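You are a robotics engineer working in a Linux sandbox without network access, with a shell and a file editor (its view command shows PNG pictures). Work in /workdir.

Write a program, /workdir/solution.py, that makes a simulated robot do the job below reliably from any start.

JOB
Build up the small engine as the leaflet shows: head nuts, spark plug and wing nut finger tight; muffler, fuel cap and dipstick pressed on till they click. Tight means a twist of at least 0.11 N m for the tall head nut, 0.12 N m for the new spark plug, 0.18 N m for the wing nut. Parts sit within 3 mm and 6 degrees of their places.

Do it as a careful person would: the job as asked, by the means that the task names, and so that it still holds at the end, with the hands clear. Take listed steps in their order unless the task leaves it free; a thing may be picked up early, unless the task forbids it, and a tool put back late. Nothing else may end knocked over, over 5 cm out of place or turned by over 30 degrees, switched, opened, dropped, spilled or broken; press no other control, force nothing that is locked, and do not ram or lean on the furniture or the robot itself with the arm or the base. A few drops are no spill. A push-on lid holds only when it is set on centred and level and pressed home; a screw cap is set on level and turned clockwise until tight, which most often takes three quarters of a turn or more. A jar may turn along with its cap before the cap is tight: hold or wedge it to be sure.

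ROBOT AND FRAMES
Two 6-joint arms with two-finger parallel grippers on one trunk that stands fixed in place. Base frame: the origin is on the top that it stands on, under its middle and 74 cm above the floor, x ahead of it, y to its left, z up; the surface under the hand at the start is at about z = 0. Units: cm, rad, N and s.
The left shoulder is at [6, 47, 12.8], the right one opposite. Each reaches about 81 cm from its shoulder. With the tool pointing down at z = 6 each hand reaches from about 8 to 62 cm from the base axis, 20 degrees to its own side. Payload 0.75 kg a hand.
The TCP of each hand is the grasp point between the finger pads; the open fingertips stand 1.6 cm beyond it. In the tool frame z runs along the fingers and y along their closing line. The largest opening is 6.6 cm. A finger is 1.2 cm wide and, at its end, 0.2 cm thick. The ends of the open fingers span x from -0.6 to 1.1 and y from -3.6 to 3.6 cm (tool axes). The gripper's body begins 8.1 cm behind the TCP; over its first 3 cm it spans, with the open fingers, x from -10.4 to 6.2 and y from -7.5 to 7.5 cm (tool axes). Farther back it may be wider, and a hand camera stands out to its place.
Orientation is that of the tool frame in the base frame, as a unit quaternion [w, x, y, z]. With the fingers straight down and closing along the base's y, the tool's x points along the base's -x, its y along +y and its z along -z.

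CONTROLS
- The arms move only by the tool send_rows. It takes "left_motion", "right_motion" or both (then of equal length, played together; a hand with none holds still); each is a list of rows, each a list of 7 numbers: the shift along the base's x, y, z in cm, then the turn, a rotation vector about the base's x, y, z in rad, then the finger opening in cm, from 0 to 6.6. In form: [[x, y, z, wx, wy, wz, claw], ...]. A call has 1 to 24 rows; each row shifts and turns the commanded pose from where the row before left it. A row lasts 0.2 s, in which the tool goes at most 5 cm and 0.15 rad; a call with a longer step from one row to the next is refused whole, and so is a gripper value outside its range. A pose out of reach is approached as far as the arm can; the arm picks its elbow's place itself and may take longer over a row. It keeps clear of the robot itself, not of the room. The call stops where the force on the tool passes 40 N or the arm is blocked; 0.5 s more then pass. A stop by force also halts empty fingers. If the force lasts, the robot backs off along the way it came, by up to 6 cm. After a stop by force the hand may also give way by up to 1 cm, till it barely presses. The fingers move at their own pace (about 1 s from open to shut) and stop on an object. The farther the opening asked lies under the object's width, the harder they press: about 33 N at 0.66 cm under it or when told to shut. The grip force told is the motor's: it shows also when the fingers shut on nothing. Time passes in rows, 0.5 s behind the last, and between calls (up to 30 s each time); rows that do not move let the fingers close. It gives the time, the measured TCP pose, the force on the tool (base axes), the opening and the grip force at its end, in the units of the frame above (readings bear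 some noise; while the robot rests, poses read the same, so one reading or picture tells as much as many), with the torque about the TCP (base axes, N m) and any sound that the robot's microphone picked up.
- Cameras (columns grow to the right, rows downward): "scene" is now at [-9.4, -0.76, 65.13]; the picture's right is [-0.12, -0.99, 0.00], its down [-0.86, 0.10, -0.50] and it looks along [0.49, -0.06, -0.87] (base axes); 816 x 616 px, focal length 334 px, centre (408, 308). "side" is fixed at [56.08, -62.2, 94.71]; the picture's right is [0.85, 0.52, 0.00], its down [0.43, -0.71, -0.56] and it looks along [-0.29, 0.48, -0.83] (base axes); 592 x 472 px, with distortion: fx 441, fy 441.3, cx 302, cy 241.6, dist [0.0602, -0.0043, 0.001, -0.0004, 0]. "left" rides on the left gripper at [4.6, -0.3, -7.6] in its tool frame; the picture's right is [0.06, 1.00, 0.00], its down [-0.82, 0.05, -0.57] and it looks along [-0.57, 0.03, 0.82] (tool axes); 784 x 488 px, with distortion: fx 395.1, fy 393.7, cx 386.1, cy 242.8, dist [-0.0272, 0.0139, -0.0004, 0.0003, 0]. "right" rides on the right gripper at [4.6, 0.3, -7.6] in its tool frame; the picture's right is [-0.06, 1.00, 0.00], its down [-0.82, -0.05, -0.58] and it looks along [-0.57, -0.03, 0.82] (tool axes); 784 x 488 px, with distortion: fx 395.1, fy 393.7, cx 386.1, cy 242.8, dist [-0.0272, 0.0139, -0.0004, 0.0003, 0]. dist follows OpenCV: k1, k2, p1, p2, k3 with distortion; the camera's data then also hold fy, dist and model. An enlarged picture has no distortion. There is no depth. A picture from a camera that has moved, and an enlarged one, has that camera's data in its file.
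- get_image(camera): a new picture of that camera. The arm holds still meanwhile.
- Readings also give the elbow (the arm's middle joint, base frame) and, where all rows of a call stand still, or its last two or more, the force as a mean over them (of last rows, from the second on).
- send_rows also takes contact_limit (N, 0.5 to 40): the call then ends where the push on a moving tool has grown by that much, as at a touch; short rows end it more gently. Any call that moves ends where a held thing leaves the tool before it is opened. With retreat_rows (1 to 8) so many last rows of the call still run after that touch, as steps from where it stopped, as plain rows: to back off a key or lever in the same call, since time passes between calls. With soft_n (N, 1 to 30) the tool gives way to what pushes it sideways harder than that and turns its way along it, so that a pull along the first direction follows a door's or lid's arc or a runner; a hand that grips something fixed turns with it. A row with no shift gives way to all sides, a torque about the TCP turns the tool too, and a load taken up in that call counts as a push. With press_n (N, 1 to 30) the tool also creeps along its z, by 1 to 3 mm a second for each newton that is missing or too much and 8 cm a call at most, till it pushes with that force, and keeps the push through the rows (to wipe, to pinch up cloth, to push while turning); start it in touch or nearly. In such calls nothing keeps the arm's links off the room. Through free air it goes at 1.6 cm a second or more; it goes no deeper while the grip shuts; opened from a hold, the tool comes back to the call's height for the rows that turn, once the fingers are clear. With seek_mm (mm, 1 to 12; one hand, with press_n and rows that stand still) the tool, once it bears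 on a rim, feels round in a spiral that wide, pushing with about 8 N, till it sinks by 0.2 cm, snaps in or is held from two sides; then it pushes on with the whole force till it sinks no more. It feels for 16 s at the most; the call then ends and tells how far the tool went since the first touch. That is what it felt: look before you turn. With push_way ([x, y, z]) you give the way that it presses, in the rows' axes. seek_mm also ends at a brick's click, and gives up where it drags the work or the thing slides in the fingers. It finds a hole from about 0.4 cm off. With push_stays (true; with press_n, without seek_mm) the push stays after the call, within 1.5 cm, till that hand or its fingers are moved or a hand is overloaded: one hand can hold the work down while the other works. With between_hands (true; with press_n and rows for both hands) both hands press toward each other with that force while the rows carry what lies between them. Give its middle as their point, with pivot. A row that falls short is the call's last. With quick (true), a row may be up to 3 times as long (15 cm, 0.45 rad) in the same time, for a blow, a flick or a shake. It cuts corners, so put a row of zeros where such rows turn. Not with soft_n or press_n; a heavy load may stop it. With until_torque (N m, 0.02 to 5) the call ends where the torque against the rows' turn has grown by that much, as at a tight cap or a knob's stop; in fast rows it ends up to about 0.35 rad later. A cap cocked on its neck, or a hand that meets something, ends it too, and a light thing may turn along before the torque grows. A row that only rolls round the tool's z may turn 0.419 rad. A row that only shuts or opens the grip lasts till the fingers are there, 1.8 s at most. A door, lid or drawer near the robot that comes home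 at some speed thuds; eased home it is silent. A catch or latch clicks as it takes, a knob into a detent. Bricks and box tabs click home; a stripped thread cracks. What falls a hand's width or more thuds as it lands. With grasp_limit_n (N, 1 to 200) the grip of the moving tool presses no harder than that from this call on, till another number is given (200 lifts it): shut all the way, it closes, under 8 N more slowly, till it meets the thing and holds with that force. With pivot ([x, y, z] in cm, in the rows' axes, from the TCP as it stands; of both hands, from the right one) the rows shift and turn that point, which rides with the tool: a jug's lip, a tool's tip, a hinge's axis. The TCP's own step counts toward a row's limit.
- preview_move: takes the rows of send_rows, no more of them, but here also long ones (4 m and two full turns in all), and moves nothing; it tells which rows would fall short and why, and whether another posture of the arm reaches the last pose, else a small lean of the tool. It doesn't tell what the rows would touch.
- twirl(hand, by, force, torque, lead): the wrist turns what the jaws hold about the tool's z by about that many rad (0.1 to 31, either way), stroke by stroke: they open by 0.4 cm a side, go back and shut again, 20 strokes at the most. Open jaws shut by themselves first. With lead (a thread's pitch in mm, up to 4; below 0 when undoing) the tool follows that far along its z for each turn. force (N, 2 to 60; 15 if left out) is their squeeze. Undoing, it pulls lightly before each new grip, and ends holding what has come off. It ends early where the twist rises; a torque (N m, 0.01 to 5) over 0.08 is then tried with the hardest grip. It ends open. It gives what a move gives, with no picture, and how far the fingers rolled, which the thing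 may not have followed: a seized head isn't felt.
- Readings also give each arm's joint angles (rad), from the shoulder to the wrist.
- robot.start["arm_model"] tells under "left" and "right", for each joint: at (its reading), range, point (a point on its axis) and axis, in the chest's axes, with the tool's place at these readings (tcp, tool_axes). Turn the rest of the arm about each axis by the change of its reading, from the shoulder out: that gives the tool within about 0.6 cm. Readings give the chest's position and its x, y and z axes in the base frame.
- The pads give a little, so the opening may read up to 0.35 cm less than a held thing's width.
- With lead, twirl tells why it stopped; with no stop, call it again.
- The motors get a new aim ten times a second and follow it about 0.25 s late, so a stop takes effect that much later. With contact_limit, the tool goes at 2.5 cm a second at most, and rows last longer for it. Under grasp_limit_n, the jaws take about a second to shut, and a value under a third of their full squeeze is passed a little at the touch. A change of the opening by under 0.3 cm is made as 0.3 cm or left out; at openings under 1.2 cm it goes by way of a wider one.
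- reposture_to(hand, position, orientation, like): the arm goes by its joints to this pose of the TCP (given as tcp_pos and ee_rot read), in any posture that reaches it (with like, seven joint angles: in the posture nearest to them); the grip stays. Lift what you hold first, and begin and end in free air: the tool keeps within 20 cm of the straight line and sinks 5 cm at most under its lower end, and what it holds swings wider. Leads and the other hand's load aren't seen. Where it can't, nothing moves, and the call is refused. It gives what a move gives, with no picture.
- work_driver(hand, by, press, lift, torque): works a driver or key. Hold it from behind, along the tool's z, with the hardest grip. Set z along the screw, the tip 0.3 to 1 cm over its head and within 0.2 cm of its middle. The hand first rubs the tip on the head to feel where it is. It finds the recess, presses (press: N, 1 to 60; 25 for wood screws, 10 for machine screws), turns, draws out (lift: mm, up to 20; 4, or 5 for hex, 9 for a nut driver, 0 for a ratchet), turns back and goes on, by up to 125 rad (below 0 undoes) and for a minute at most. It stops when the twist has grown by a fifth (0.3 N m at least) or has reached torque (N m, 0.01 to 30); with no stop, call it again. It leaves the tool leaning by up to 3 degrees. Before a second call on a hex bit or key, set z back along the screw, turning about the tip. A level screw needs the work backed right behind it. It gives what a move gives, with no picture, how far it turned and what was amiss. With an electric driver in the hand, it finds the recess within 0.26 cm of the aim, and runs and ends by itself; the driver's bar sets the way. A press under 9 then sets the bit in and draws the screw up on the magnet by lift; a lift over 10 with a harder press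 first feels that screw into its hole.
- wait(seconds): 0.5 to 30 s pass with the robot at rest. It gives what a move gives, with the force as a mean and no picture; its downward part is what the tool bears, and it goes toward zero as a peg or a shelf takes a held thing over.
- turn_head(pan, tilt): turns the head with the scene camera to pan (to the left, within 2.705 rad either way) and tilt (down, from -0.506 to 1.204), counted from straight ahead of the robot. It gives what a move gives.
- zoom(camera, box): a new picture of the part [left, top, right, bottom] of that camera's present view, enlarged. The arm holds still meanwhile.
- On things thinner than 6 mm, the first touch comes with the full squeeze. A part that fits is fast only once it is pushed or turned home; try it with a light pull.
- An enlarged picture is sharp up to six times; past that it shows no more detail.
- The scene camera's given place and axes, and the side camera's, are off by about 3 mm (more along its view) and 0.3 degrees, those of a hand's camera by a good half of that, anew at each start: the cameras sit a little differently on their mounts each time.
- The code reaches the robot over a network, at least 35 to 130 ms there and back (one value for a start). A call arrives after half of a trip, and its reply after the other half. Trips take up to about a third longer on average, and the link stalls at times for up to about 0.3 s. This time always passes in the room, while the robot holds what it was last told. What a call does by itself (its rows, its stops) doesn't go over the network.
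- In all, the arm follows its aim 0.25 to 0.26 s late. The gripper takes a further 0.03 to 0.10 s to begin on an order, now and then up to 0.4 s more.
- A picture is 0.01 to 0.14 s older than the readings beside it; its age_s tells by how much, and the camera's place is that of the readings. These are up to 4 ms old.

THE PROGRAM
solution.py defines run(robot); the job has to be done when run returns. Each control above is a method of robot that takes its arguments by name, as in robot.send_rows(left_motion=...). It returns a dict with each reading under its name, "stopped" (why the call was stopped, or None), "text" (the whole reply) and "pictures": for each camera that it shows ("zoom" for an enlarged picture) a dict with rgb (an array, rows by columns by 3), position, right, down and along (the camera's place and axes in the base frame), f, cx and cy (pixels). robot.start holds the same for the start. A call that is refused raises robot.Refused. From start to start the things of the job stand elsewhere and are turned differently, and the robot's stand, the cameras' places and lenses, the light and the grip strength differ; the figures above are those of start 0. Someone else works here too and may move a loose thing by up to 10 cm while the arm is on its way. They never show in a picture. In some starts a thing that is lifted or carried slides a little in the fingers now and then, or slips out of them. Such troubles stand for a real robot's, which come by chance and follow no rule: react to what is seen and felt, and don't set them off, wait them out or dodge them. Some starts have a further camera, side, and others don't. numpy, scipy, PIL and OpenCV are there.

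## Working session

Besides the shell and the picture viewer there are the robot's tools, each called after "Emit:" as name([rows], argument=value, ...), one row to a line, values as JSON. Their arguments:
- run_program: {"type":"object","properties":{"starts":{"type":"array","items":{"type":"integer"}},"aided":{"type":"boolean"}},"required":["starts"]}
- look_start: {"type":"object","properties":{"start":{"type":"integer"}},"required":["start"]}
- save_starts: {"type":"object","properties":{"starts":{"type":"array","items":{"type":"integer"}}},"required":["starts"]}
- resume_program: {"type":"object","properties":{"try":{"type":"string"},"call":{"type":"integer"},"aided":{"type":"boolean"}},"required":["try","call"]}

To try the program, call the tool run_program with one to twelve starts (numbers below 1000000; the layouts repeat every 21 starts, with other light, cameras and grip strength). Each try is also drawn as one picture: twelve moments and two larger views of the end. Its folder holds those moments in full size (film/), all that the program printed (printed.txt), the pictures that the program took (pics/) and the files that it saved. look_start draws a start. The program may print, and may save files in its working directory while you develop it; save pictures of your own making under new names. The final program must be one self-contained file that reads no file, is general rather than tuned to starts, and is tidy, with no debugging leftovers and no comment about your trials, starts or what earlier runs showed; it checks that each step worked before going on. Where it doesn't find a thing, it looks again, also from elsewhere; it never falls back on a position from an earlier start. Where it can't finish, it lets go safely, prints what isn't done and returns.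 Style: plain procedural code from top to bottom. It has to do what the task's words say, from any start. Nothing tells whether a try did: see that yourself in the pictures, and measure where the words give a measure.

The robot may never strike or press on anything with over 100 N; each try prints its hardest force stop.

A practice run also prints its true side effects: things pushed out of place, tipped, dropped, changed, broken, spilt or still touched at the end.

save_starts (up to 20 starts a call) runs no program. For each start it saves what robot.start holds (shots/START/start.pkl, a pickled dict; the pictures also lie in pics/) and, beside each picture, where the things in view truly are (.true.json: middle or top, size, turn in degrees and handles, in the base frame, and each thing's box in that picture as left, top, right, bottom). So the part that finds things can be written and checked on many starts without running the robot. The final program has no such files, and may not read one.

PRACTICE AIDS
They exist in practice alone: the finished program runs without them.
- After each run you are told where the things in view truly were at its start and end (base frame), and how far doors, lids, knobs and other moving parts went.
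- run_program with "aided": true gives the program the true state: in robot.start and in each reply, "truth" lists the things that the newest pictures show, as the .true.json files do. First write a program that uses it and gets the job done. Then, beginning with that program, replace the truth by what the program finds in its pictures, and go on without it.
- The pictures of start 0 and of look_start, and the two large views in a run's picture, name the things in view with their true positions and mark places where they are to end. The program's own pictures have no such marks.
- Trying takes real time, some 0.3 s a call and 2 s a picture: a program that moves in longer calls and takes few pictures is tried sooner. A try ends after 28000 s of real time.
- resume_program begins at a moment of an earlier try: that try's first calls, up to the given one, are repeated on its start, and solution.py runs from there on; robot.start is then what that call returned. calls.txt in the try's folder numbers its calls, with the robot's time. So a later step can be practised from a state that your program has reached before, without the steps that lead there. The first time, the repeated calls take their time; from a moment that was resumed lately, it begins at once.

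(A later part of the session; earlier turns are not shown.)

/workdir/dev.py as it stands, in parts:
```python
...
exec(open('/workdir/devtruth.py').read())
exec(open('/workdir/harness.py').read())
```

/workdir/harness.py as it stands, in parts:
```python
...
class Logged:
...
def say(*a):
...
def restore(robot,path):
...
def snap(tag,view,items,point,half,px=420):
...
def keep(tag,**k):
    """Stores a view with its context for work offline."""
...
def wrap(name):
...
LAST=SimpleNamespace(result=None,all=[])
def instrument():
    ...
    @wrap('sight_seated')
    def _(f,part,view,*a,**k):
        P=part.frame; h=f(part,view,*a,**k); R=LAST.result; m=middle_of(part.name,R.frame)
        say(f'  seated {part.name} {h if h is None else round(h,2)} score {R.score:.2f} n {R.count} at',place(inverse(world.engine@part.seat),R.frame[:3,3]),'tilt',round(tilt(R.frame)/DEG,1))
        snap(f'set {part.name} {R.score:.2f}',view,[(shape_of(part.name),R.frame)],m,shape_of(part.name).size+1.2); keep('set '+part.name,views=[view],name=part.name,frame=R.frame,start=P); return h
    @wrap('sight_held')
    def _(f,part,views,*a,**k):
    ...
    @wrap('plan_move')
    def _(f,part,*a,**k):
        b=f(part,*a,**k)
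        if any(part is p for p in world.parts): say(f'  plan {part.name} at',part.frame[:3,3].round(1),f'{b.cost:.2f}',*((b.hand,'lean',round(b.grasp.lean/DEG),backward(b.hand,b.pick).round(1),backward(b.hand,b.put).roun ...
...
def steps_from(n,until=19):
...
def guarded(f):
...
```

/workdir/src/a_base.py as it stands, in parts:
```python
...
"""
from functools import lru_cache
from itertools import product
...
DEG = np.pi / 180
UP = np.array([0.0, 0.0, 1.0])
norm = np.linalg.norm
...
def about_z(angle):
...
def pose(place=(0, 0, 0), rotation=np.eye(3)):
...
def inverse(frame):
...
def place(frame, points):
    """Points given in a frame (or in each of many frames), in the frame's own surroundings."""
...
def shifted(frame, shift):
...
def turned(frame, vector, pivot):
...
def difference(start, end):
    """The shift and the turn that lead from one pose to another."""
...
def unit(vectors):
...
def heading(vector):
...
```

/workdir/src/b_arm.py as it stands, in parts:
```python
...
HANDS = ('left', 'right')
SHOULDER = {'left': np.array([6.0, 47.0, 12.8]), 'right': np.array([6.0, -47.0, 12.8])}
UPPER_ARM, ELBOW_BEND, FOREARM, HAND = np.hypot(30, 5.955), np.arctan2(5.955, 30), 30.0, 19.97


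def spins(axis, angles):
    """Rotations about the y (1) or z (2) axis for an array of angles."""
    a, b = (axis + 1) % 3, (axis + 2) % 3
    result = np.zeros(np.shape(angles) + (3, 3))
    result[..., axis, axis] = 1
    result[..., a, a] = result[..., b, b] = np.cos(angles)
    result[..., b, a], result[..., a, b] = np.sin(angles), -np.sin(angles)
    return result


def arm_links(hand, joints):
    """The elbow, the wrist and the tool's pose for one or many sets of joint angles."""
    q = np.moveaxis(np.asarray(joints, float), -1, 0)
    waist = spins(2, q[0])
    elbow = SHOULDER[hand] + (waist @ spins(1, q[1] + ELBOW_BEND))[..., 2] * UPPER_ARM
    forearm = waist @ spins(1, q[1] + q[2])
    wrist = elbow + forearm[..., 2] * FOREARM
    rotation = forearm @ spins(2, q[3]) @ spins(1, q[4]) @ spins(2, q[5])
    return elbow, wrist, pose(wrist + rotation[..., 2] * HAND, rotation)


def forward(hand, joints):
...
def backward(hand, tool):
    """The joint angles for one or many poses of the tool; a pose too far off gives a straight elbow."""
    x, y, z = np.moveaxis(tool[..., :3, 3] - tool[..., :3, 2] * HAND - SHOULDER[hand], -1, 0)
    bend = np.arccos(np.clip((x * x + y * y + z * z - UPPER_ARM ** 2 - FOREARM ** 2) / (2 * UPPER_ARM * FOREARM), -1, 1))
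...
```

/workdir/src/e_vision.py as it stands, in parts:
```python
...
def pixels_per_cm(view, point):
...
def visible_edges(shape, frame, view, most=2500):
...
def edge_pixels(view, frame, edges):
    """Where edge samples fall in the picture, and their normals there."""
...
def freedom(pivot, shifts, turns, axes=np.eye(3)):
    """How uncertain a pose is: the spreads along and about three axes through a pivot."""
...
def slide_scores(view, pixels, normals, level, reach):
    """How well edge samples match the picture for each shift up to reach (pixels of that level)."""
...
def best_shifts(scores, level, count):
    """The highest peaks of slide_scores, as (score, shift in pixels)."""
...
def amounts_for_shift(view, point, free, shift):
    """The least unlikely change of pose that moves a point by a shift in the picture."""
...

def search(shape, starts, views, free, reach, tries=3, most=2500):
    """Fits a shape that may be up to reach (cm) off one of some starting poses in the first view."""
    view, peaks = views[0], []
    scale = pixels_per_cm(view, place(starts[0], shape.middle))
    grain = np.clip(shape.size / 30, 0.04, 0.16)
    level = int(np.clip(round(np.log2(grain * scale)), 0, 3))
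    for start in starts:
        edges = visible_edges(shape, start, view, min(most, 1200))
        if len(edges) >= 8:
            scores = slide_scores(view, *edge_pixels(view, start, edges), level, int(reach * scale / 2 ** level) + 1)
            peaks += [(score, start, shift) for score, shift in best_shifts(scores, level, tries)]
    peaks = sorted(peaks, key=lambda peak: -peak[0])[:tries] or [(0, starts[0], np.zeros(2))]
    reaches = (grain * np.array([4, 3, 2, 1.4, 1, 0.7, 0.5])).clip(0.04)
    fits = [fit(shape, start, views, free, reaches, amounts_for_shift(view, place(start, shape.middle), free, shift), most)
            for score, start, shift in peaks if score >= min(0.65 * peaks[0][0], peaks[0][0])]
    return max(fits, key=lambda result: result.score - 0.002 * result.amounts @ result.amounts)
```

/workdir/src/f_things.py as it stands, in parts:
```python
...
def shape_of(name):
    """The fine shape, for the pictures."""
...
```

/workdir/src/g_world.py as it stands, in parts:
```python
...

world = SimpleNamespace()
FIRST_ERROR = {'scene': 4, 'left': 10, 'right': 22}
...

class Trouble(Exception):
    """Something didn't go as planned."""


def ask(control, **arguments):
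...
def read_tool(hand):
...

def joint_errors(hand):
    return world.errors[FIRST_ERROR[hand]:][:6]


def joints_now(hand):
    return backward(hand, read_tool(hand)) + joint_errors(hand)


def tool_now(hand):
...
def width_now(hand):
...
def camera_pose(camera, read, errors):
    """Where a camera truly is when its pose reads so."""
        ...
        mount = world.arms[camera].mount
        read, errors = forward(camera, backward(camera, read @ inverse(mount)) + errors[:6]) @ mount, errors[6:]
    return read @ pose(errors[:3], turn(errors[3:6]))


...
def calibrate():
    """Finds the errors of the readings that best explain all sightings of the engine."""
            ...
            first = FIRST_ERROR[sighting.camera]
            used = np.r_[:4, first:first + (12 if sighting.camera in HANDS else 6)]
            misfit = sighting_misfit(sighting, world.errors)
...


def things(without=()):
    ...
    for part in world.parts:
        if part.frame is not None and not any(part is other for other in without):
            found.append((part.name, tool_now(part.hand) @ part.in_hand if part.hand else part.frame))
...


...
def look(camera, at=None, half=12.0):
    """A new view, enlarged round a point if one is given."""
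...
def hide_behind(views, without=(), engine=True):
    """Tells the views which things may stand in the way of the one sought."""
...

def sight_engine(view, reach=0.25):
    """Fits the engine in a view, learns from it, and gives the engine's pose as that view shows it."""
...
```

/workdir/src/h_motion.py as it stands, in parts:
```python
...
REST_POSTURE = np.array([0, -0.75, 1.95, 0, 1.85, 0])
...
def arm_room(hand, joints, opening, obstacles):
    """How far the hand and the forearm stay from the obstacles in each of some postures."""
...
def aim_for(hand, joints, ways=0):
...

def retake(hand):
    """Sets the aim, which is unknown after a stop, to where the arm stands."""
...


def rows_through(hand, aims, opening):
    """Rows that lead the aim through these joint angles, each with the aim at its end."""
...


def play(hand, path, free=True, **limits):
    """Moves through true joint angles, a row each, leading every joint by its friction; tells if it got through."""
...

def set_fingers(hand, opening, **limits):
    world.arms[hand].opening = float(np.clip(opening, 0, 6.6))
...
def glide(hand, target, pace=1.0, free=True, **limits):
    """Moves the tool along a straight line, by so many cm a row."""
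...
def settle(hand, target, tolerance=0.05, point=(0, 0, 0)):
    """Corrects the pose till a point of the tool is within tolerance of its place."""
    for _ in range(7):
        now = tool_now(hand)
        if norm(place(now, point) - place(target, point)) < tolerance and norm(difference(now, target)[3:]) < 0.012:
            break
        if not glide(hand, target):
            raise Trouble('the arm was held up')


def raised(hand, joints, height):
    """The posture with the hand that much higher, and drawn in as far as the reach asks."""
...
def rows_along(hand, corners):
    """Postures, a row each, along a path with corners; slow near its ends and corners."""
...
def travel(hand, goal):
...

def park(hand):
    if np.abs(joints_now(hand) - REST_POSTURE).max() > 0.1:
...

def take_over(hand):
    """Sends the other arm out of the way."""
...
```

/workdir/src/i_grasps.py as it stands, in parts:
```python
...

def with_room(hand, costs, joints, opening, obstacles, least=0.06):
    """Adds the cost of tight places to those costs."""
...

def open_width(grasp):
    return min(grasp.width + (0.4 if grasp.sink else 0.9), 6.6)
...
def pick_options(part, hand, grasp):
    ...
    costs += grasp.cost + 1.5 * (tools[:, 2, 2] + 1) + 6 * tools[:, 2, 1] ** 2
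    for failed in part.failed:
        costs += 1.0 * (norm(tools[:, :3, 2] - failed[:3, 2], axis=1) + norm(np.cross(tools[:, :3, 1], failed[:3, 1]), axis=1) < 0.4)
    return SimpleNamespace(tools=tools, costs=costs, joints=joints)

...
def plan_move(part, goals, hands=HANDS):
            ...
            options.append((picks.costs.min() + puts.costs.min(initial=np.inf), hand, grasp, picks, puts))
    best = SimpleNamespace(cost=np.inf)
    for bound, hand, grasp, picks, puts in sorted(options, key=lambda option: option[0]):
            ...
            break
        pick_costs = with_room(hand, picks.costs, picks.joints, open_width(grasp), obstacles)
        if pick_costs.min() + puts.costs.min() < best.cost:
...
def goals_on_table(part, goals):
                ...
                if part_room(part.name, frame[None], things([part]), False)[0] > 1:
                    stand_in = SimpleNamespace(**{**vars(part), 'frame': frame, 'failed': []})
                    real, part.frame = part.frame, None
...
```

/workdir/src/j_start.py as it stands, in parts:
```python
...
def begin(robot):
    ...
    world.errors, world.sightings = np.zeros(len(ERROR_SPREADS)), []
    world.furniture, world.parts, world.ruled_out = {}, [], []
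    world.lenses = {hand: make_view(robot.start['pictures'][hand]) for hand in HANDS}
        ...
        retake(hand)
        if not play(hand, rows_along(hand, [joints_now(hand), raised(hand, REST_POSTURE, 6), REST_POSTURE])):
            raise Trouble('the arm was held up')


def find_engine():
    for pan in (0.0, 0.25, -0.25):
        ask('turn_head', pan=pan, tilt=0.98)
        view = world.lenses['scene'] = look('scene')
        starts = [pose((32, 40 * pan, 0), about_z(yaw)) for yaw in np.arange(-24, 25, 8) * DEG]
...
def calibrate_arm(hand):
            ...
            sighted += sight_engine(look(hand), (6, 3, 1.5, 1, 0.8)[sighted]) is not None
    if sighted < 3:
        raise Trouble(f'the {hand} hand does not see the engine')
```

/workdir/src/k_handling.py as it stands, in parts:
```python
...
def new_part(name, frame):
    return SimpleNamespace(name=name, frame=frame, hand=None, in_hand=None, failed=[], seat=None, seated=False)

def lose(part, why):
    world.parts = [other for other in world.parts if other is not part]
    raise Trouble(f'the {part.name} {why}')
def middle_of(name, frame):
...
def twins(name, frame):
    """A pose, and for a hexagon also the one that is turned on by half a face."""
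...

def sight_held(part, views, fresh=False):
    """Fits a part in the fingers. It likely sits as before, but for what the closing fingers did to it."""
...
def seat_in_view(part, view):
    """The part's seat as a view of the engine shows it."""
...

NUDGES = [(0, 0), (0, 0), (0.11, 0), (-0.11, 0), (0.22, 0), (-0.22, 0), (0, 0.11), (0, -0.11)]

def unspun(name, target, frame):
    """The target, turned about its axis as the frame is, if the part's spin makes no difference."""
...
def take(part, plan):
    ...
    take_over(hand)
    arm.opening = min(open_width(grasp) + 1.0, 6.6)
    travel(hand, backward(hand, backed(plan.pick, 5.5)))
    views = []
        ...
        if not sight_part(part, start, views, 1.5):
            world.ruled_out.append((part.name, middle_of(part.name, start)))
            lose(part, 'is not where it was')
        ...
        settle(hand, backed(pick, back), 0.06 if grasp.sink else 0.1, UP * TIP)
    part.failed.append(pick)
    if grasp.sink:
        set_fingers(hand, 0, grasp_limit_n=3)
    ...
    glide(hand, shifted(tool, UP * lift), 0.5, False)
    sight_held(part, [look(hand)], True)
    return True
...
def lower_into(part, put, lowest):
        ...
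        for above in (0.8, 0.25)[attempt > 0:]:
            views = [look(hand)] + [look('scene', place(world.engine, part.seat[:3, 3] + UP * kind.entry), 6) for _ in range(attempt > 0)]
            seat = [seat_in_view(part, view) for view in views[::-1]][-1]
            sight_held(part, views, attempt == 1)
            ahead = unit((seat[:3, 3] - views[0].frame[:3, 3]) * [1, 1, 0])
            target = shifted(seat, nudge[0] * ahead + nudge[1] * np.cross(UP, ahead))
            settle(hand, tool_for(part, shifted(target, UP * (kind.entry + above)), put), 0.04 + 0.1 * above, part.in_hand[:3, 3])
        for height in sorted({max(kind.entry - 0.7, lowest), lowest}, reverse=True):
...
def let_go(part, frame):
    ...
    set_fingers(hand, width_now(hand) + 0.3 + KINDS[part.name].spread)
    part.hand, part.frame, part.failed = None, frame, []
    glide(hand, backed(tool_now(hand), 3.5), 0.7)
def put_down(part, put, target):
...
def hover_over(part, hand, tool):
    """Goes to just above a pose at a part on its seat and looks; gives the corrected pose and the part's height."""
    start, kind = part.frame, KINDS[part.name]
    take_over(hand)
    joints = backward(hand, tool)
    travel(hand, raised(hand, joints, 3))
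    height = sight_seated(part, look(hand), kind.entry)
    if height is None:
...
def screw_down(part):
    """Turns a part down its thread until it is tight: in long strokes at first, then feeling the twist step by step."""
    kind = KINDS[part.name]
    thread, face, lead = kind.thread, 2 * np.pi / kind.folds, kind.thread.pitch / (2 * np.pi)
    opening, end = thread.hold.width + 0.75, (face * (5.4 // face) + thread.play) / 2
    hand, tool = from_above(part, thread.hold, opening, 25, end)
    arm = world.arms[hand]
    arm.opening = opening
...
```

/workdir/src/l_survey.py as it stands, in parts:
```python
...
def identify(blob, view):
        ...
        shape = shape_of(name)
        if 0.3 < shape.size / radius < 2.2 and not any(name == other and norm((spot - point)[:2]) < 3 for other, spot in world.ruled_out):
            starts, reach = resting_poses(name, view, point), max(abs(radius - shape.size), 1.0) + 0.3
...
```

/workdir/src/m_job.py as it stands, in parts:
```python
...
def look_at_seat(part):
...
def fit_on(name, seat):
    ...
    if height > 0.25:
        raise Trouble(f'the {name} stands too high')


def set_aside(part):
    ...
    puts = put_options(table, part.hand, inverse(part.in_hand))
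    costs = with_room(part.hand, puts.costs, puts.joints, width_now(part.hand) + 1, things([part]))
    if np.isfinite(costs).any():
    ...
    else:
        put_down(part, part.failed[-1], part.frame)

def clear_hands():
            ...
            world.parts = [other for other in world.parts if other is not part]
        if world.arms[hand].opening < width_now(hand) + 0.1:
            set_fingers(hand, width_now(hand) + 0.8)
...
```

```bash
cd /workdir; cat > t_prev2.py <<'E'
exec(open('/workdir/dev.py').read())
from scipy.optimize import least_squares
B=pickle.load(open('selfB.pkl','rb')); S=SHOULDER['left']
def model(p,B):
    pts=np.array([[0,0,p[0]],[p[1],p[2],p[3]],[p[1],-p[2],p[3]],[p[4],0,p[5]],[p[6],0,p[7]],[0,0,p[8]]]); r=p[[9,10,10,11,12,13]]
    P=place(B,pts); rad=norm(P[...,:2]-S[:2],axis=-1)
    d=np.hypot(rad,np.maximum(P[...,2]-p[14],0))-r
    return d
best=None; rng=np.random.default_rng(0)
for k in range(40):
    p0=np.array([0,0,5,-9,4,-8,-7,-12,-15,13,12,11,10,12,10.])+rng.normal(size=15)*1.5
    R=least_squares(lambda p:model(p,B).min(1),p0,loss='soft_l1',f_scale=.3)
    if best is None or R.cost<best.cost: best=R
d=model(best.x,B); print(best.x,np.bincount(d.argmin(1)),np.percentile(d.min(1),[0,5,25,50,75,95,100]))
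for j in range(6):
    s=d.argmin(1)==j
    if s.any(): print(j,np.percentile(d.min(1)[s],[0,10,50,90,100]))
E
python3 t_prev2.py
```

```text
[ -2.91  -0.12   2.96  -6.69  10.3   -3.62 -12.69  -6.17 -14.99  16.8   20.71  12.04  15.26  22.01  -5.81] [  1 115  94   9  25   4] [-1.36 -0.83 -0.36  0.01  0.3   0.85  1.32]
0 [0. 0. 0. 0. 0.]
1 [-1.36 -0.49 -0.01  0.64  1.17]
2 [-1.31 -0.62  0.01  0.71  1.32]
3 [-0.82 -0.45 -0.03  0.31  0.72]
4 [-1.24 -0.81  0.05  0.74  1.17]
5 [-0.13 -0.09 -0.    0.1   0.15]
```

```bash
cd /workdir; cp -r src src_025; python3 - <<'E'
import re
def sub(f,a,b,n=1):
    s=open(f).read(); assert s.count(a)>=1,(f,a); assert n==0 or s.count(a)==n,(f,a,s.count(a)); open(f,'w').write(s.replace(a,b))
# --- stand offsets
sub('src/b_arm.py','''UPPER_ARM, ELBOW_BEND, FOREARM, HAND = np.hypot(30, 5.955), np.arctan2(5.955, 30), 30.0, 19.97

''','''UPPER_ARM, ELBOW_BEND, FOREARM, HAND = np.hypot(30, 5.955), np.arctan2(5.955, 30), 30.0, 19.97

world = SimpleNamespace()  # all that is known of the robot and the room
FIRST_ERROR = {'scene': 4, 'left': 10, 'right': 25}  # where each one's errors begin in world.errors
ERROR_SPREADS = np.r_[1e3, 1e3, 0.1, 1.0,  # the engine's place and turn
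                      0.3, 0.3, 0.5, [0.3 * DEG] * 3,  # the scene camera
                      ([0.02, 0.01, 0.012, 0.06, 0.04, 0.05] + [0.7, 0.7, 0.15] + [0.15] * 3 + [0.2 * DEG] * 3) * 2]  # each arm's joints, stand and camera


def joint_errors(hand):
    return world.errors[FIRST_ERROR[hand]:][:6]


def stand_error(hand):
    return world.errors[FIRST_ERROR[hand]:][6:9]


def other(hand):
    return HANDS[hand == 'left']

''')
sub('src/b_arm.py',"elbow = SHOULDER[hand] + (waist","elbow = SHOULDER[hand] + stand_error(hand) + (waist")
sub('src/b_arm.py',"* HAND - SHOULDER[hand], -1, 0)","* HAND - SHOULDER[hand] - stand_error(hand), -1, 0)")
s=open('src/g_world.py').read()
a=s.index('world = SimpleNamespace()'); b=s.index('class Trouble')
s=s[:a]+s[b:]
s=s.replace('''def joint_errors(hand):
    return world.errors[FIRST_ERROR[hand]:][:6]


def joints_now(hand):
    return backward(hand, read_tool(hand)) + joint_errors(hand)
''','''def read_joints(hand, read):
    return backward(hand, shifted(read, stand_error(hand)))


def joints_now(hand):
    return read_joints(hand, read_tool(hand)) + joint_errors(hand)
''')
s=s.replace('''        read, errors = forward(camera, backward(camera, read @ inverse(mount)) + errors[:6]) @ mount, errors[6:]
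''','''        tool = forward(camera, read_joints(camera, read @ inverse(mount)) + errors[:6])
        read, errors = shifted(tool, errors[6:9] - stand_error(camera)) @ mount, errors[9:]
''').replace("(12 if sighting.camera in HANDS else 6)","(15 if sighting.camera in HANDS else 6)")
s=s.replace("not any(part is other for other in without)","not any(part is left_out for left_out in without)")
a=s.index('def sight_engine')
s=s[:a]+'''def fit_engine(view, reach):
    """The engine as a view shows it, if it does; it may be so far from where it is thought to be."""
    hide_behind([view], engine=False)
    free = freedom(place(world.engine, UP * DECK), [0.6 * reach] * 3, [reach * (0.025 if view.camera in HANDS else 0.008)] * 3)
    starts = [turned(world.engine, view.frame[:3, 2] * angle, free.pivot) for angle in np.arange(-int(reach / 2), int(reach / 2) + 1) * 0.04]
    result = search(shape_of('engine'), starts, [view], free, reach) if reach > 0.5 else \\
        fit(shape_of('engine'), world.engine, [view], free, [0.3, 0.2, 0.15, 0.1, 0.07, 0.05])
    return result if result.score > 0.38 and result.count > 120 else None


def sight_engine(view, reach=0.25):
    """Learns from a view of the engine, and gives the engine's pose as that view shows it."""
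    result = fit_engine(view, reach)
    if result is None:
        return None
    spread = np.kron(np.eye(2), result.frame[:3, :3].T) @ result.free.twists
    doubt = spread @ np.linalg.inv(result.information - 0.999 * np.eye(6)) @ spread.T + np.diag([0.02] * 3 + [0.1 * DEG] * 3) ** 2
    seen = inverse(view.frame) @ result.frame
    world.sightings.append(SimpleNamespace(camera=view.camera, read=view.read, seen=seen, rates=None, settled=reach <= 0.5,
                                           weight=np.linalg.cholesky(np.linalg.inv(doubt)).T))
    calibrate()
    view.frame = camera_pose(view.camera, view.read, world.errors)
    return view.frame @ seen
'''
open('src/g_world.py','w').write(s)

s=open('src/h_motion.py').read()
a=s.index('def retake'); b=s.index('def rows_through')
s=s[:a]+'''def set_aim(hand, aim):
    """Sends the arm to an aim close by. Unlike rows, this leaves no doubt about where the aim is."""
    target = shifted(forward(hand, aim), -stand_error(hand))
    reply = ask('reposture_to', hand=hand, position=target[:3, 3].tolist(), like=world.reading[hand + '_joint angles'],
                orientation=np.roll(Rotation.from_matrix(target[:3, :3]).as_quat(), 1).tolist())
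    world.arms[hand].aim = aim
    return not reply['stopped']


def retake(hand):
    """Sets the aim, which is unknown after a stop, to where the arm stands."""
    arm = world.arms[hand]
    arm.aim, arm.bias = joints_now(hand) - joint_errors(hand), np.zeros(6)
    with suppress(world.robot.Refused):
        set_aim(hand, aim_for(hand, joints_now(hand)))


'''+s[b:]
a=s.index('def play'); b=s.index('def set_fingers')
s=s[:a]+'''def aims_along(hand, path):
    """The aims for a path of true joint angles, leading every joint by its friction."""
    anchor, ways, aims = joints_now(hand), np.zeros(6), []
    for joints in path:
        moving = np.abs(joints - anchor) > 7e-4
        ways, anchor = np.where(moving, np.sign(joints - anchor), ways), np.where(moving, joints, anchor)
        aims.append(aim_for(hand, joints, ways))
    return aims


def note_lag(hand, joints):
    """Learns by how much the arm fell short of a posture in free air."""
    arm, lag = world.arms[hand], np.clip(joints - joints_now(hand), -0.02, 0.02)
    arm.bias = np.clip(arm.bias + lag * np.clip(np.abs(lag) * 100, 0.3, 0.9), -0.03, 0.03)


def play(hand, path, free=True, **limits):
    """Moves through true joint angles, a row each; tells if it got through."""
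    arm = world.arms[hand]
    rows = rows_through(hand, aims_along(hand, path), arm.opening)
    for first in range(0, len(rows), 24):
        batch = rows[first:first + 24]
        reply = ask('send_rows', **{hand + '_motion': [row for row, _ in batch]}, **limits)
        arm.aim = batch[-1][1]
        if reply['stopped'] or any('out of reach' in key for key in reply):
            retake(hand)
            return False
    if free:
        note_lag(hand, path[-1])
    return True


'''+s[b:]
s=s.replace('''        now = tool_now(hand)
        if norm(place(now, point) - place(target, point)) < tolerance and norm(difference(now, target)[3:]) < 0.012:
            break
        if not glide(hand, target):
            raise Trouble('the arm was held up')
''','''        now = tool_now(hand)
        if norm(place(now, point) - place(target, point)) < tolerance and norm(difference(now, target)[3:]) < 0.012:
            break
        if not set_aim(hand, aims_along(hand, [joints])[0]):
            retake(hand)
            raise Trouble('the arm was held up')
        note_lag(hand, joints)
''').replace('''is within tolerance of its place."""
''','''is within tolerance of its place."""
    joints = backward(hand, target)
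    if np.abs(joints - joints_now(hand)).max() > 0.1 and not glide(hand, target):
        raise Trouble('the arm was held up')
''')
a=s.index('def park')
s=s[:a]+'''def park(hand, watching=False):
    """Takes an arm out of the way, with its camera on the engine if it is to watch."""
    posture = REST_POSTURE + watching * np.array([heading(world.engine[:3, 3] - SHOULDER[hand]), 0, 0, 0, -0.5, 0])
    if np.abs(joints_now(hand) - posture).max() > 0.1:
        world.arms[hand].opening = 6.6
        travel(hand, posture)


def clears_base(hand, joints):
    """Whether the robot lets the hand come this near to the arm's own base, with a little to spare."""
    tool = forward(hand, joints)
    inward = (SHOULDER[hand] - tool[:3, 3]) * [1, 1, 0]
    if norm(inward) > 28:
        return True
    closer = aim_for(hand, backward(hand, shifted(tool, 0.5 * unit(inward))))
    tools = forward(hand, np.vstack([np.linspace(world.arms[hand].aim, raised(hand, closer, 20), 6), closer]))
    reply = ask('preview_move', **{hand + '_motion': [[*difference(a, b).tolist(), 3.0] for a, b in zip(tools, tools[1:])]})
    return 'fall short' not in reply['text']
'''
open('src/h_motion.py','w').write(s)
sub('src/a_base.py','from functools','from contextlib import suppress\nfrom functools')
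for f in ('j_start','k_handling','l_survey','m_job'):
    s=open(f'src/{f}.py').read(); s=s.replace('take_over(hand)','park(other(hand))').replace("[other for other in world.parts if other is not part]","[kept for kept in world.parts if kept is not part]").replace("name == other and norm((spot - point)[:2]) < 3 for other, spot in","name == wrong and norm((spot - point)[:2]) < 3 for wrong, spot in"); open(f'src/{f}.py','w').write(s)
E
grep -n "other" src/*.py | grep -v '"""' | cut -c1-150
```

```text
src/b_arm.py:24:def other(hand):
src/j_start.py:42:    park(other(hand))
src/k_handling.py:107:    park(other(hand))
src/k_handling.py:239:    park(other(hand))
src/l_survey.py:180:        park(other(hand))
src/m_job.py:12:    park(other(hand))
```

```bash
cd /workdir; cat > ed.py <<'E'
def sub(f,a,b,n=1):
    f=f if '/' in f or '.' in f else f'/workdir/src/{f}.py'
    s=open(f).read(); assert s.count(a)>=1,(f,a); assert n==0 or s.count(a)==n,(f,a,s.count(a)); open(f,'w').write(s.replace(a,b))
def cut(f,a,b,new):
    """replaces from a up to (not including) b"""
    f=f if '/' in f or '.' in f else f'/workdir/src/{f}.py'
    s=open(f).read(); assert s.count(a)==1,(f,a,s.count(a)); i=s.index(a); j=len(s) if b is None else s.index(b,i+1); open(f,'w').write(s[:i]+new+s[j:])
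E
python3 - <<'E'
from ed import *
cut('e_vision','def search(',None,'''def search(shape, starts, views, free, reach, tries=3, most=2500):
    """Fits a shape that may be up to reach (cm) off one of some starting poses."""
    grain, guesses = np.clip(shape.size / 30, 0.04, 0.16), []
    for view in views:
        scale, peaks = pixels_per_cm(view, place(starts[0], shape.middle)), []
        level = int(np.clip(round(np.log2(grain * scale)), 0, 3))
        for start in starts:
            edges = visible_edges(shape, start, view, min(most, 1200))
            if len(edges) >= 8:
                scores = slide_scores(view, *edge_pixels(view, start, edges), level, int(reach * scale / 2 ** level) + 1)
                peaks += [(score, start, shift) for score, shift in best_shifts(scores, level, tries)]
        peaks = sorted(peaks, key=lambda peak: -peak[0])[:tries]
        guesses += [(start, amounts_for_shift(view, place(start, shape.middle), free, shift))
                    for score, start, shift in peaks if score >= 0.65 * peaks[0][0]]
    reaches = (grain * np.array([4, 3, 2, 1.4, 1, 0.7, 0.5])).clip(0.04)
    fits = [fit(shape, start, views, free, reaches, amounts, most) for start, amounts in guesses or [(starts[0], None)]]
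    return max(fits, key=lambda result: result.score - 0.002 * result.amounts @ result.amounts)
''')
cut('k_handling','def sight_held','# ----','''def sight_held(part, views):
    """Fits a part in the fingers. It likely sits as before, but it may have slid."""
    hide_behind(views, [part])
    tool, shape = tool_now(part.hand), shape_of(part.name)
    before, pivot, axes = tool @ part.in_hand, place(tool, UP * 1.1), tool[:3, :3]
    free = freedom(pivot, [0.06, 0.07, 0.06], [0.03, 0.03, 0.03], axes)
    result = max((fit(shape, start, views, free, FINE) for start in twins(part.name, before)), key=lambda found: found.score)
    starts = [start for angle in (0, -0.1, 0.1, -0.2, 0.2, -0.3, 0.3) for start in twins(part.name, turned(before, axes[:, 1] * angle, pivot))]
    slid = search(shape, starts, views, freedom(pivot, [0.3, 0.08, 0.3], [0.04, 0.1, 0.04], axes), 1.0, 2)
    if slid.score > result.score + 0.08:
        result = slid
    if result.score < 0.3 or result.count < 15 or width_now(part.hand) < 0.2:
        raise Trouble(f'the {part.name} is not in the hand')
    part.in_hand = inverse(tool) @ result.frame


def views_round(part, hand):
    """Views of a part's seat from the working hand, the idle hand and the head, and the seat's pose in them."""
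    park(other(hand), watching=True)
    views = [look(hand)]
    engine = sight_engine(views[0])
    engine = world.engine if engine is None else engine
    for camera in (other(hand), 'scene'):
        view = look(camera, place(engine, (*part.seat[:2, 3], DECK + 1)), 9)
        result = fit_engine(view, 0.7)
        if result is not None:
            view.frame = engine @ inverse(result.frame) @ view.frame
            views.append(view)
    return views, engine @ part.seat


def sight_seated(part, hand):
    """Fits a part on or above its seat; gives its height, or None if it isn't there."""
    kind, shape = KINDS[part.name], shape_of(part.name)
    views, seat = views_round(part, hand)
    seat, turns = unspun(part.name, seat, part.frame), np.arange(6 if kind.folds == 6 else 1) * 10 * DEG
    play = 0.12 if part.name in ('element', 'strainer') else 0.04
    free = freedom(middle_of(part.name, seat), [play, play, 0.4], [0.015, 0.015, 0.15 if kind.folds > 1 else 0.01])
    starts = [shifted(seat, UP * height) @ pose(rotation=about_z(angle)) for height in np.arange(0, kind.entry + 0.3, 0.4) for angle in turns]
    result = search(shape, starts, hide_behind(views, [part]), free, 0.3, 3)
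    if result.score < 0.35 or result.count < 15:
        return None
    part.frame = result.frame
    return place(inverse(seat), result.frame[:3, 3])[2]


''')
sub('k_handling','''            views = [look(hand)] + [look('scene', place(world.engine, part.seat[:3, 3] + UP * kind.entry), 6) for _ in range(attempt > 0)]
            seat = [seat_in_view(part, view) for view in views[::-1]][-1]
            sight_held(part, views, attempt == 1)
            ahead = unit((seat[:3, 3] - views[0].frame[:3, 3]) * [1, 1, 0])
            target = shifted(seat, nudge[0] * ahead + nudge[1] * np.cross(UP, ahead))
''','''            views, seat = views_round(part, hand)
            sight_held(part, views)
            target = shifted(seat, (*nudge, 0))
''')
sub('k_handling','NUDGES = [(0, 0), (0, 0), (0.11, 0), (-0.11, 0), (0.22, 0), (-0.22, 0), (0, 0.11), (0, -0.11)]','NUDGES = [(0, 0), (0, 0), (0.1, 0), (-0.1, 0), (0, 0.1), (0, -0.1)]')
sub('k_handling','sight_held(part, [look(hand)], True)','sight_held(part, [look(hand)])')
sub('k_handling','''    start, kind = part.frame, KINDS[part.name]
    park(other(hand))
''','''    start, kind = part.frame, KINDS[part.name]
    park(other(hand), watching=True)
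''')
sub('k_handling','height = sight_seated(part, look(hand), kind.entry)','height = sight_seated(part, hand)')
sub('m_job','''    kind = KINDS[part.name]
    height = sight_seated(part, look(hand), kind.entry)
    if height is None:
        height = sight_seated(part, look(look_at_seat(part)), kind.entry)
''','''    height = sight_seated(part, hand)
    if height is None:
        height = sight_seated(part, look_at_seat(part))
''')
sub('m_job','    park(other(hand))\n','    park(other(hand), watching=True)\n')
# failed picks
sub('k_handling','hand=None, in_hand=None, failed=[], seat=None','hand=None, in_hand=None, seat=None')
sub('k_handling','''    arm.opening = min(open_width(grasp) + 1.0, 6.6)
''','''    world.failed.append(plan.pick)
    arm.opening = min(open_width(grasp) + 1.0, 6.6)
''')
sub('k_handling','''    part.failed.append(pick)
''','')
sub('k_handling','''            world.ruled_out.append''','''            world.failed.pop()
            world.ruled_out.append''')
sub('k_handling','part.hand, part.frame, part.failed = None, frame, []','part.hand, part.frame = None, frame')
sub('i_grasps','''    for failed in part.failed:
        costs += 1.0 * (norm(tools[:, :3, 2] - failed[:3, 2], axis=1) + norm(np.cross(tools[:, :3, 1], failed[:3, 1]), axis=1) < 0.4)
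''','''    for failed in world.failed:
        unlike = norm(tools[:, :3, 2] - failed[:3, 2], axis=1) + norm(np.cross(tools[:, :3, 1], failed[:3, 1]), axis=1)
        costs += 0.8 * (unlike < 0.3) * (norm(tools[:, :3, 3] - failed[:3, 3], axis=1) < 3)
''')
sub('i_grasps',"'frame': frame, 'failed': []}","'frame': frame}")
sub('m_job','put_down(part, part.failed[-1], part.frame)','put_down(part, world.failed[-1], part.frame)')
sub('j_start','world.furniture, world.parts, world.ruled_out = {}, [], []','world.furniture, world.parts, world.ruled_out, world.failed = {}, [], [], []')
sub('j_start','''        if not play(hand, rows_along(hand, [joints_now(hand), raised(hand, REST_POSTURE, 6), REST_POSTURE])):
            raise Trouble('the arm was held up')
''','')
sub('j_start','''def find_engine():
''','''def find_engine():
    for hand in HANDS:
        park(hand)
''')
sub('j_start','''    if sighted < 3:
        raise Trouble(f'the {hand} hand does not see the engine')
''','''    if sighted < 3:
        raise Trouble(f'the {hand} hand does not see the engine')
    park(hand, watching=True)
    sight_engine(look(hand, place(world.engine, UP * DECK), 12), 1.5)
''')
cut('i_grasps','def with_room','def open_width','''def with_room(hand, costs, joints, openings, obstacles, least=0.06):
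    """Adds the cost of tight places to those costs."""
    costs, possible = costs.copy(), np.isfinite(costs)
    if possible.any():
        rooms = [arm_room(hand, joints[possible].reshape(-1, 6), opening, obstacles) for opening in openings]
        room = np.reshape(rooms, (len(openings), possible.sum(), -1)).min((0, 2))
        costs[possible] += np.where(room > least, 0.25 / (room.clip(0) + 0.15), np.inf)
    return costs


''')
cut('i_grasps','        pick_costs = with_room','                best = Simple','''        pick_costs = with_room(hand, picks.costs, picks.joints, [open_width(grasp)], obstacles)
        if pick_costs.min() + puts.costs.min() < best.cost:
            put_costs = with_room(hand, puts.costs, puts.joints, [grasp.width, min(grasp.width + KINDS[part.name].spread, 6.6)], obstacles)
            while pick_costs.min() + put_costs.min() < best.cost and not clears_base(hand, picks.joints[pick_costs.argmin(), 2]):
                pick_costs[pick_costs.argmin()] = np.inf
            if pick_costs.min() + put_costs.min() < best.cost:
''')
sub('m_job','puts.joints, width_now(part.hand) + 1, things','puts.joints, [width_now(part.hand) + 1], things')
sub('m_job','''        if world.arms[hand].opening < width_now(hand) + 0.1:''','''        if world.arms[hand].opening < width_now(hand) - 0.2:''')
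# harness
sub('harness.py','''    def _(f,part,view,*a,**k):
        P=part.frame; h=f(part,view,*a,**k); R=LAST.result; m=middle_of(part.name,R.frame)''','''    def _(f,part,*a,**k):
        P=part.frame; h=f(part,*a,**k); R=LAST.result; m=middle_of(part.name,R.frame)''')
sub('harness.py','''        snap(f'set {part.name} {R.score:.2f}',view,[(shape_of(part.name),R.frame)],m,shape_of(part.name).size+1.2); keep('set '+part.name,views=[view],name=part.name,frame=R.frame,start=P); return h
''','''        for v in LAST.views: snap(f'set {part.name} {R.score:.2f}',v,[(shape_of(part.name),R.frame)],m,shape_of(part.name).size+1.2)
        keep('set '+part.name,views=LAST.views,name=part.name,frame=R.frame,start=P,seat=LAST.seat); return h
    @wrap('views_round')
    def _(f,*a,**k): LAST.views,LAST.seat=f(*a,**k); return LAST.views,LAST.seat
    @wrap('fit_engine')
    def _(f,view,reach):
        r=f(view,reach); R=LAST.result
        if reach==0.7:
            say(f'  engine side {view.camera} score {R.score:.2f} n {R.count} off',place(inverse(world.engine)@R.frame,UP*DECK)-UP*DECK,(difference(world.engine,R.frame)[3:]/DEG).round(1))
            if r is None: snap('engine',view,[(shape_of('engine'),R.frame)],place(world.engine,UP*DECK),12,520)
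        return r
''')
E
grep -n "failed\|take_over\|seat_in_view" src/*.py harness.py | cut -c1-140; cat t_plan.py t_why.py
```

```text
src/i_grasps.py:89:    for failed in world.failed:
src/i_grasps.py:90:        unlike = norm(tools[:, :3, 2] - failed[:3, 2], axis=1) + norm(np.cross(tools[:, :3, 1], failed[:3, 1]), axis=1)
src/i_grasps.py:91:        costs += 0.8 * (unlike < 0.3) * (norm(tools[:, :3, 3] - failed[:3, 3], axis=1) < 3)
src/j_start.py:8:    world.furniture, world.parts, world.ruled_out, world.failed = {}, [], [], []
src/k_handling.py:114:    world.failed.append(plan.pick)
src/k_handling.py:121:            world.failed.pop()
src/m_job.py:70:        put_down(part, world.failed[-1], part.frame)
from dev import *
EXY={int(k):v for k,v in json.load(open('exy.json')).items()}
show=lambda b:f'{b.cost:.2f} '+(f'{b.hand[0]} {round(b.grasp.lean/DEG)} {backward(b.hand,b.pick).round(1)} {backward(b.hand,b.put).round(1)}' if b.cost<1e9 else '')
for k in map(int,sys.argv[2:]):
    world.engine=pose((*EXY.get(k,(32,2.5)),0)); world.parts=[new_part(n,f) for n,f in truth_parts(k)]
    world.furniture=[('stand',shifted(p.frame,[0,0,-1.2])) for p in world.parts if p.name=='gasket']+[('rack',pose((*p.frame[:2,3],0))) for p in world.parts if p.name=='spark plug']
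    for n,K in KINDS.items():
        for p,seat in zip([p for p in world.parts if p.name==n],K.seats):
            t=time.time(); G=goals_on_engine(n,seat); b=plan_move(p,G)
            if b.cost>float(sys.argv[1]):
                print(f'{k} {n:13s}',p.frame[:2,3].round(),show(b),round(time.time()-t,1))
                if b.cost>4:
                    T=goals_on_table(p,G); b=plan_move(p,T); print('      via',show(b),*((T.frames[b.goal][:3,3].round(),T.costs[b.goal].round(2)) if b.cost<1e9 else (T.costs.min(initial=99).round(1),)),round(time.time()-t,1))
            p.frame=world.engine@seat
from dev import *
EXY={int(k):v for k,v in json.load(open('exy.json')).items()}
def why(p,top=4):
    O=things([p]); R=[]
    for h,g in product(HANDS,grasps_of(p.name)):
        o=pick_options(p,h,g)
        for T,c,J in zip(o.tools,o.costs,o.joints):
            if c<1e9:
                w=open_width(p.name,g); rooms={'floor':arm_room(h,J,w,[]).min()}
                for n,f in O: r=arm_room(h,J,w,[(n,f)]).min(); rooms.setdefault(n,r) if r<rooms['floor'] else 0
                R.append((min(rooms.values()),h,round(g.lean/DEG),g.at[2],round(c,1),T[:3,2].round(2),{k:round(float(v),2) for k,v in rooms.items()}))
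    for r in sorted(R,key=lambda r:-r[0])[:top]: print('  ',*r[1:])
    print('  n',len(R))
if __name__=='__main__':
  for k,name,xy in [(0,'intake valve',None),(5,'intake valve',None),(5,'head nut',(19,-13))]:
    world.engine=pose((*EXY.get(k,(32,2.5)),0)); world.parts=[new_part(n,f) for n,f in truth_parts(k)]
    world.furniture=[('stand',shifted(p.frame,[0,0,-1.2])) for p in world.parts if p.name=='gasket']+[('rack',pose((*p.frame[:2,3],0))) for p in world.parts if p.name=='spark plug']
    p=[p for p in world.parts if p.name==name and (xy is None or norm(p.frame[:2,3]-xy)<2)][0]; print(k,name,p.frame[:3,2:].T); why(p)
```

```bash
cd /workdir; sed -i 's/world\.failed/world.tried/g; s/for failed in world.tried/for tried in world.tried/; s/failed\[:3/tried[:3/g' src/*.py; python3 - <<'E'
from ed import *
sub('m_job','''        raise Trouble(f'the {name} stands too high')
''','''        raise Trouble(f'the {name} stands too high')
    world.tried.clear()
''')
E
cat > mk.sh <<'E'
#!/bin/bash
# mk.sh [until] | mk.sh RUN CALL from [until]
if [ $# -le 1 ]; then body="begin(Logged(robot)); persist(get_ready) and steps_from(0,${1:-19})"; else body="restore(robot,'/workdir/runs/$1/ck_$2.pkl'); steps_from($3,${4:-19})"; fi
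cat > /workdir/solution.py <<F
import sys; sys.path.insert(0,'/workdir')
exec(open('/workdir/dev.py').read())
def job(robot): $body
def run(robot):
    instrument()
    guarded(lambda: job(robot))
F
E
chmod +x mk.sh; ./mk.sh 2; python3 -c "exec(open('/workdir/dev.py').read()); instrument()"
```

```text
(no output)
```

Emit:
run_program(starts=[1,7], aided=true)

```text
start 1: the program ran to its end; ended at 289 s after 354 calls; force stops 1, the hardest at 42 N; side effects: none; picture: runs/028_start1/film.png
truly, at the start (base frame, cm): intake valve middle [19.2, -38.2, 0.7], turned -129.0 degrees; exhaust valve middle [28.4, -54.8, 0.7], turned 166.0 degrees; dowel sleeve middle [9.7, 29.3, 0.7], turned -74.0 degrees; dowel sleeve middle [42.9, 16.7, 0.7], turned -139.0 degrees; copper head gasket middle [43.7, 28.9, 1.3], turned -90.0 degrees; cylinder head middle [31.1, 23.4, 1.5], turned -99.0 degrees; air cleaner pan middle [23.5, -20.5, 0.7], turned 24.0 degrees; pleated element middle [16.7, -6.8, 1.8], turned 128.0 degrees; air cleaner lid middle [35.3, -34.8, 0.6], turned 149.0 degrees; tank strainer middle [49.3, 16.9, 1.6], turned 59.0 degrees; tall head nut middle [47.9, -6.5, 0.9], turned 156.0 degrees; tall head nut middle [26.8, -30.6, 0.9], turned -171.0 degrees; tall head nut middle [15.7, -25.9, 0.9], turned 135.0 degrees; new spark plug middle [46.0, -33.7, 6.4], turned -87.0 degrees; wing nut middle [36.4, -27.0, 0.8], turned 129.0 degrees; muffler middle [54.9, 25.7, 2.1], turned -158.0 degrees
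truly, at the end (base frame, cm): intake valve middle [30.4, -5.1, 12.5], turned -155.0 degrees; exhaust valve middle [33.6, -5.1, 12.5], turned 93.0 degrees; dowel sleeve middle [9.7, 29.3, 0.7], turned -74.0 degrees; dowel sleeve middle [42.9, 16.7, 0.7], turned -139.0 degrees; copper head gasket middle [43.7, 28.9, 1.3], turned -90.0 degrees; cylinder head middle [31.1, 23.4, 1.5], turned -99.0 degrees; air cleaner pan middle [23.5, -20.5, 0.7], turned 24.0 degrees; pleated element middle [16.7, -6.8, 1.8], turned 128.0 degrees; air cleaner lid middle [35.3, -34.8, 0.6], turned 149.0 degrees; tank strainer middle [49.3, 16.9, 1.6], turned 59.0 degrees; tall head nut middle [47.9, -6.5, 0.9], turned 156.0 degrees; tall head nut middle [26.8, -30.6, 0.9], turned -171.0 degrees; tall head nut middle [15.7, -25.9, 0.9], turned 135.0 degrees; new spark plug middle [46.0, -33.7, 6.4], turned -87.0 degrees; wing nut middle [36.4, -27.0, 0.8], turned 129.0 degrees; muffler middle [54.9, 25.7, 2.1], turned -158.0 degrees
trouble: the arm was held up

start 7: the program ran to its end; ended at 223 s after 163 calls; force stops 1, the hardest at 41 N; side effects: none; picture: runs/028_start7/film.png
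truly, at the start (base frame, cm): intake valve middle [23.4, -17.6, 0.7], turned 171.0 degrees; exhaust valve middle [16.2, -31.2, 0.7], turned 114.0 degrees; dowel sleeve middle [22.2, 38.4, 0.7], turned -106.0 degrees; dowel sleeve middle [45.7, 21.0, 0.7], turned 84.0 degrees; copper head gasket middle [51.3, 30.1, 1.3], turned -79.0 degrees; cylinder head middle [29.8, 26.5, 1.5], turned 40.0 degrees; air cleaner pan middle [53.4, 7.6, 0.7], turned -50.0 degrees; pleated element middle [51.8, -1.6, 1.8], turned -86.0 degrees; air cleaner lid middle [10.3, -18.6, 0.6], turned -50.0 degrees; tank strainer middle [43.3, 40.8, 1.6], turned 179.0 degrees; tall head nut middle [25.5, -33.8, 0.9], turned -103.0 degrees; tall head nut middle [45.2, -2.2, 0.9], turned -62.0 degrees; tall head nut middle [44.9, -43.0, 0.9], turned 172.0 degrees; tall head nut middle [38.7, -44.5, 0.9], turned -69.0 degrees; new spark plug middle [35.4, -26.2, 6.4], turned -74.0 degrees; wing nut middle [29.9, -44.7, 0.8], turned 1.0 degrees
truly, at the end (base frame, cm): intake valve middle [30.4, -0.1, 12.5], turned -169.0 degrees; exhaust valve middle [33.6, -0.1, 12.5], turned 123.0 degrees; dowel sleeve middle [22.2, 38.4, 0.7], turned -106.0 degrees; copper head gasket middle [51.3, 30.1, 1.3], turned -79.0 degrees; cylinder head middle [29.8, 26.5, 1.5], turned 40.0 degrees; air cleaner pan middle [53.4, 7.6, 0.7], turned -50.0 degrees; pleated element middle [51.8, -1.6, 1.8], turned -86.0 degrees; air cleaner lid middle [10.3, -18.6, 0.6], turned -50.0 degrees; tank strainer middle [43.3, 40.8, 1.6], turned 179.0 degrees; tall head nut middle [25.5, -33.8, 0.9], turned -103.0 degrees; tall head nut middle [45.2, -2.2, 0.9], turned -62.0 degrees; tall head nut middle [44.9, -43.0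, 0.9], turned 172.0 degrees; tall head nut middle [38.7, -44.5, 0.9], turned -69.0 degrees; new spark plug middle [35.4, -26.2, 6.4], turned -74.0 degrees; wing nut middle [29.9, -44.7, 0.8], turned 1.0 degrees; muffler middle [12.5, 28.3, 2.1], turned 39.0 degrees
trouble: the arm was held up
```

```bash
cd /workdir; SKIP="^    \|^  File\|engine left\|engine right\|blob\|survey" W=150 ./lg 028_start7 30 | head -90
```

```text
[62|71s] found with scene missing ['dowel sleeve', 'head nut', 'element', 'fuel cap']
[76|101s] found with right missing ['element']
[79|109s] found with right missing []
[79|109s] STEP intake valve
[79|109s] plan intake valve at [22.6 -20.7 0.2] 4.16 right lean -82 [1.1 0.2 2.1 0. 0.9 2.8] [0.7 0.5 1.6 1.5 1.4 1.]
[82|118s] part intake valve 0.60 n 168 off [-0.13 0.04 -0.12] [0.2 0.1 -0.8]
[83|120s] settle 0 calls [-0.02 0.02 0.03] 0.31
[84|120s] part intake valve 0.44 n 335 off [-0.19 0.05 -0.2] [0.1 0.3 -2.1]
[85|121s] settle 0 calls [-0. 0.04 0.04] 0.26
[86|122s] fingers (0,) w=0.44 g=29.4 F=[1.0, 2.6, 3.8] M=[-0.15, 0.04, 0.03]
[88|124s] held intake valve 0.64 (0.64/0.66) n 107 off [-0.01 -0. -0.02] [0. 0.3 0.] w=0.44
[93|134s] engine side left 0.58 n 807 off [0.05 -0.07 -0.01] [0.1 -0.2 0.1]
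[94|134s] engine side scene 0.66 n 768 off [-0.02 -0. 0.03] [0. 0. 0.]
[94|134s] held intake valve 0.55 (0.55/0.61) n 364 off [-0.02 0.04 -0.02] [0. 0.7 0.1] w=0.44
[96|136s] settle 2 calls [0.07 0.01 -0.07] 0.2
[98|136s] engine side left 0.58 n 812 off [0.05 -0.06 -0.01] [0.1 -0.1 0.1]
[99|136s] engine side scene 0.67 n 762 off [-0.01 -0. 0.03] [0. 0. 0.]
[99|136s] held intake valve 0.55 (0.55/0.59) n 365 off [0.03 0.03 -0.03] [-0. -0.1 -0.1] w=0.44
[106|143s] settle 7 calls [0. 0.07 0.04] 0.23
[107|144s] over seat [-0.05 0.15 5.54] w=0.44 g=29.2 F=[-0.1, 1.3, 3.4] M=[0.1, 0.17, 0.05]
[108|146s] over seat [-0.01 0.14 4.29] w=0.44 g=28.7 F=[0.0, 1.3, 3.7] M=[-0.15, 0.03, -0.1]
[109|147s] fingers (3.1399999999999997,) w=2.83 g=0.0 F=[0.6, 1.6, 3.2] M=[-0.24, -0.15, -0.28]
[112|149s] engine side left 0.58 n 814 off [0.05 -0.05 0.02] [0.1 -0.2 0.1]
[113|149s] engine side scene 0.67 n 870 off [-0.02 -0. 0.03] [0. 0.1 0.]
[113|149s] seated intake valve -0.05 0.66 n 214 at [0.07 -0.13 -0.05] tilt 1.7
[113|149s] truth [(([0.35, -0.37, 0.05]), 12.5, -169.0, 0)]
[113|149s] == checkpoint done intake valve
[113|149s] STEP exhaust valve
[114|149s] ! preview_move every row is in reach=
[115|149s] ! preview_move every row is in reach=
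[115|149s] plan exhaust valve at [12.9 -32.4 0.3] 3.21 right lean -45 [0.8 0.2 2.3 0.2 1.3 -2.9] [1.3 0.3 1.4 -0.8 1. -1.8]
[119|166s] part exhaust valve 0.77 n 124 off [-0.3 -0.01 -0.14] [0. -0.1 0.]
[120|168s] settle 0 calls [0.02 0.03 -0.04] 0.46
[121|168s] part exhaust valve 0.75 n 240 off [-0.26 0.04 -0.1] [0. -0.1 0.]
[126|171s] ! reposture_to stopped=stopped (right hand): the force on the tool passed its limit at 41 N (the readings are from after the stop); t
[127|173s] TROUBLE the arm was held up ['bring:195', 'take:129', '<lambda>:48', 'settle:169']
[129|182s] STEP exhaust valve
[130|182s] ! preview_move every row is in reach=
[130|182s] plan exhaust valve at [12.6 -32.4 0.2] 4.44 right lean 52 [0.8 0.1 2.3 0.2 1.2 0.3] [1.3 0.3 1.5 -1. 1. 1.5]
[132|187s] part exhaust valve 0.76 n 149 off [0.17 0.03 -0.02] [-0.2 0.4 -0.1]
[134|189s] settle 1 calls [0.07 0.04 -0.02] 0.14
[135|189s] part exhaust valve 0.75 n 276 off [0.17 0.04 -0.02] [-0.2 0.5 -0.]
[137|191s] settle 1 calls [0.04 0.04 -0.] 0.51
[138|193s] fingers (0,) w=0.44 g=28.5 F=[-0.1, -0.7, 1.6] M=[0.17, -0.1, -0.06]
[140|194s] held exhaust valve 0.78 (0.78/0.79) n 60 off [0.04 -0.02 0.03] [0.5 0.4 -0.6] w=0.44
[144|203s] engine side left 0.59 n 705 off [0.08 -0.09 -0.01] [0.1 -0.2 0.1]
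[145|203s] engine side scene 0.62 n 196 off [-0.08 -0.01 0.11] [0. 0.1 -0.]
[145|203s] held exhaust valve 0.63 (0.63/0.63) n 147 off [0.15 0.02 -0.07] [0.4 -1.1 -0.6] w=0.44
[146|204s] settle 1 calls [-0.04 0.05 0.08] 0.21
[148|204s] engine side left 0.59 n 705 off [0.08 -0.09 -0.01] [0.1 -0.2 0.1]
[149|204s] engine side scene 0.65 n 193 off [-0.09 -0.01 0.13] [0. -0. -0.1]
[149|204s] held exhaust valve 0.64 (0.64/0.64) n 156 off [-0.01 -0.01 0.02] [-0.2 -0.5 0.3] w=0.44
[154|209s] settle 5 calls [0.03 0.03 0.] 0.18
[155|210s] over seat [0.03 -0.03 5.26] w=0.44 g=28.9 F=[0.2, 1.5, 3.9] M=[-0.16, 0.08, -0.1]
[156|211s] over seat [0.06 -0.01 4.84] w=0.44 g=28.7 F=[1.9, 1.1, 4.1] M=[-0.12, 0.08, -0.04]
[157|212s] fingers (2.74,) w=2.75 g=0.1 F=[1.3, 2.9, 2.4] M=[-0.1, 0.02, -0.11]
[160|214s] engine side left 0.59 n 692 off [0.07 -0.05 -0.02] [0.1 -0.2 0.2]
[161|214s] engine side scene 0.68 n 201 off [-0. 0. 0.02] [0. 0.1 0.]
[161|214s] seated exhaust valve 0.09 0.46 n 111 at [-0.02 0.04 0.1] tilt 0.5
[161|214s] truth [(([0.43, -0.43, -0.11]), 12.5, 123.0, 0)]
[161|214s] == checkpoint done exhaust valve
[163|223s] real 266 cpu 45
```

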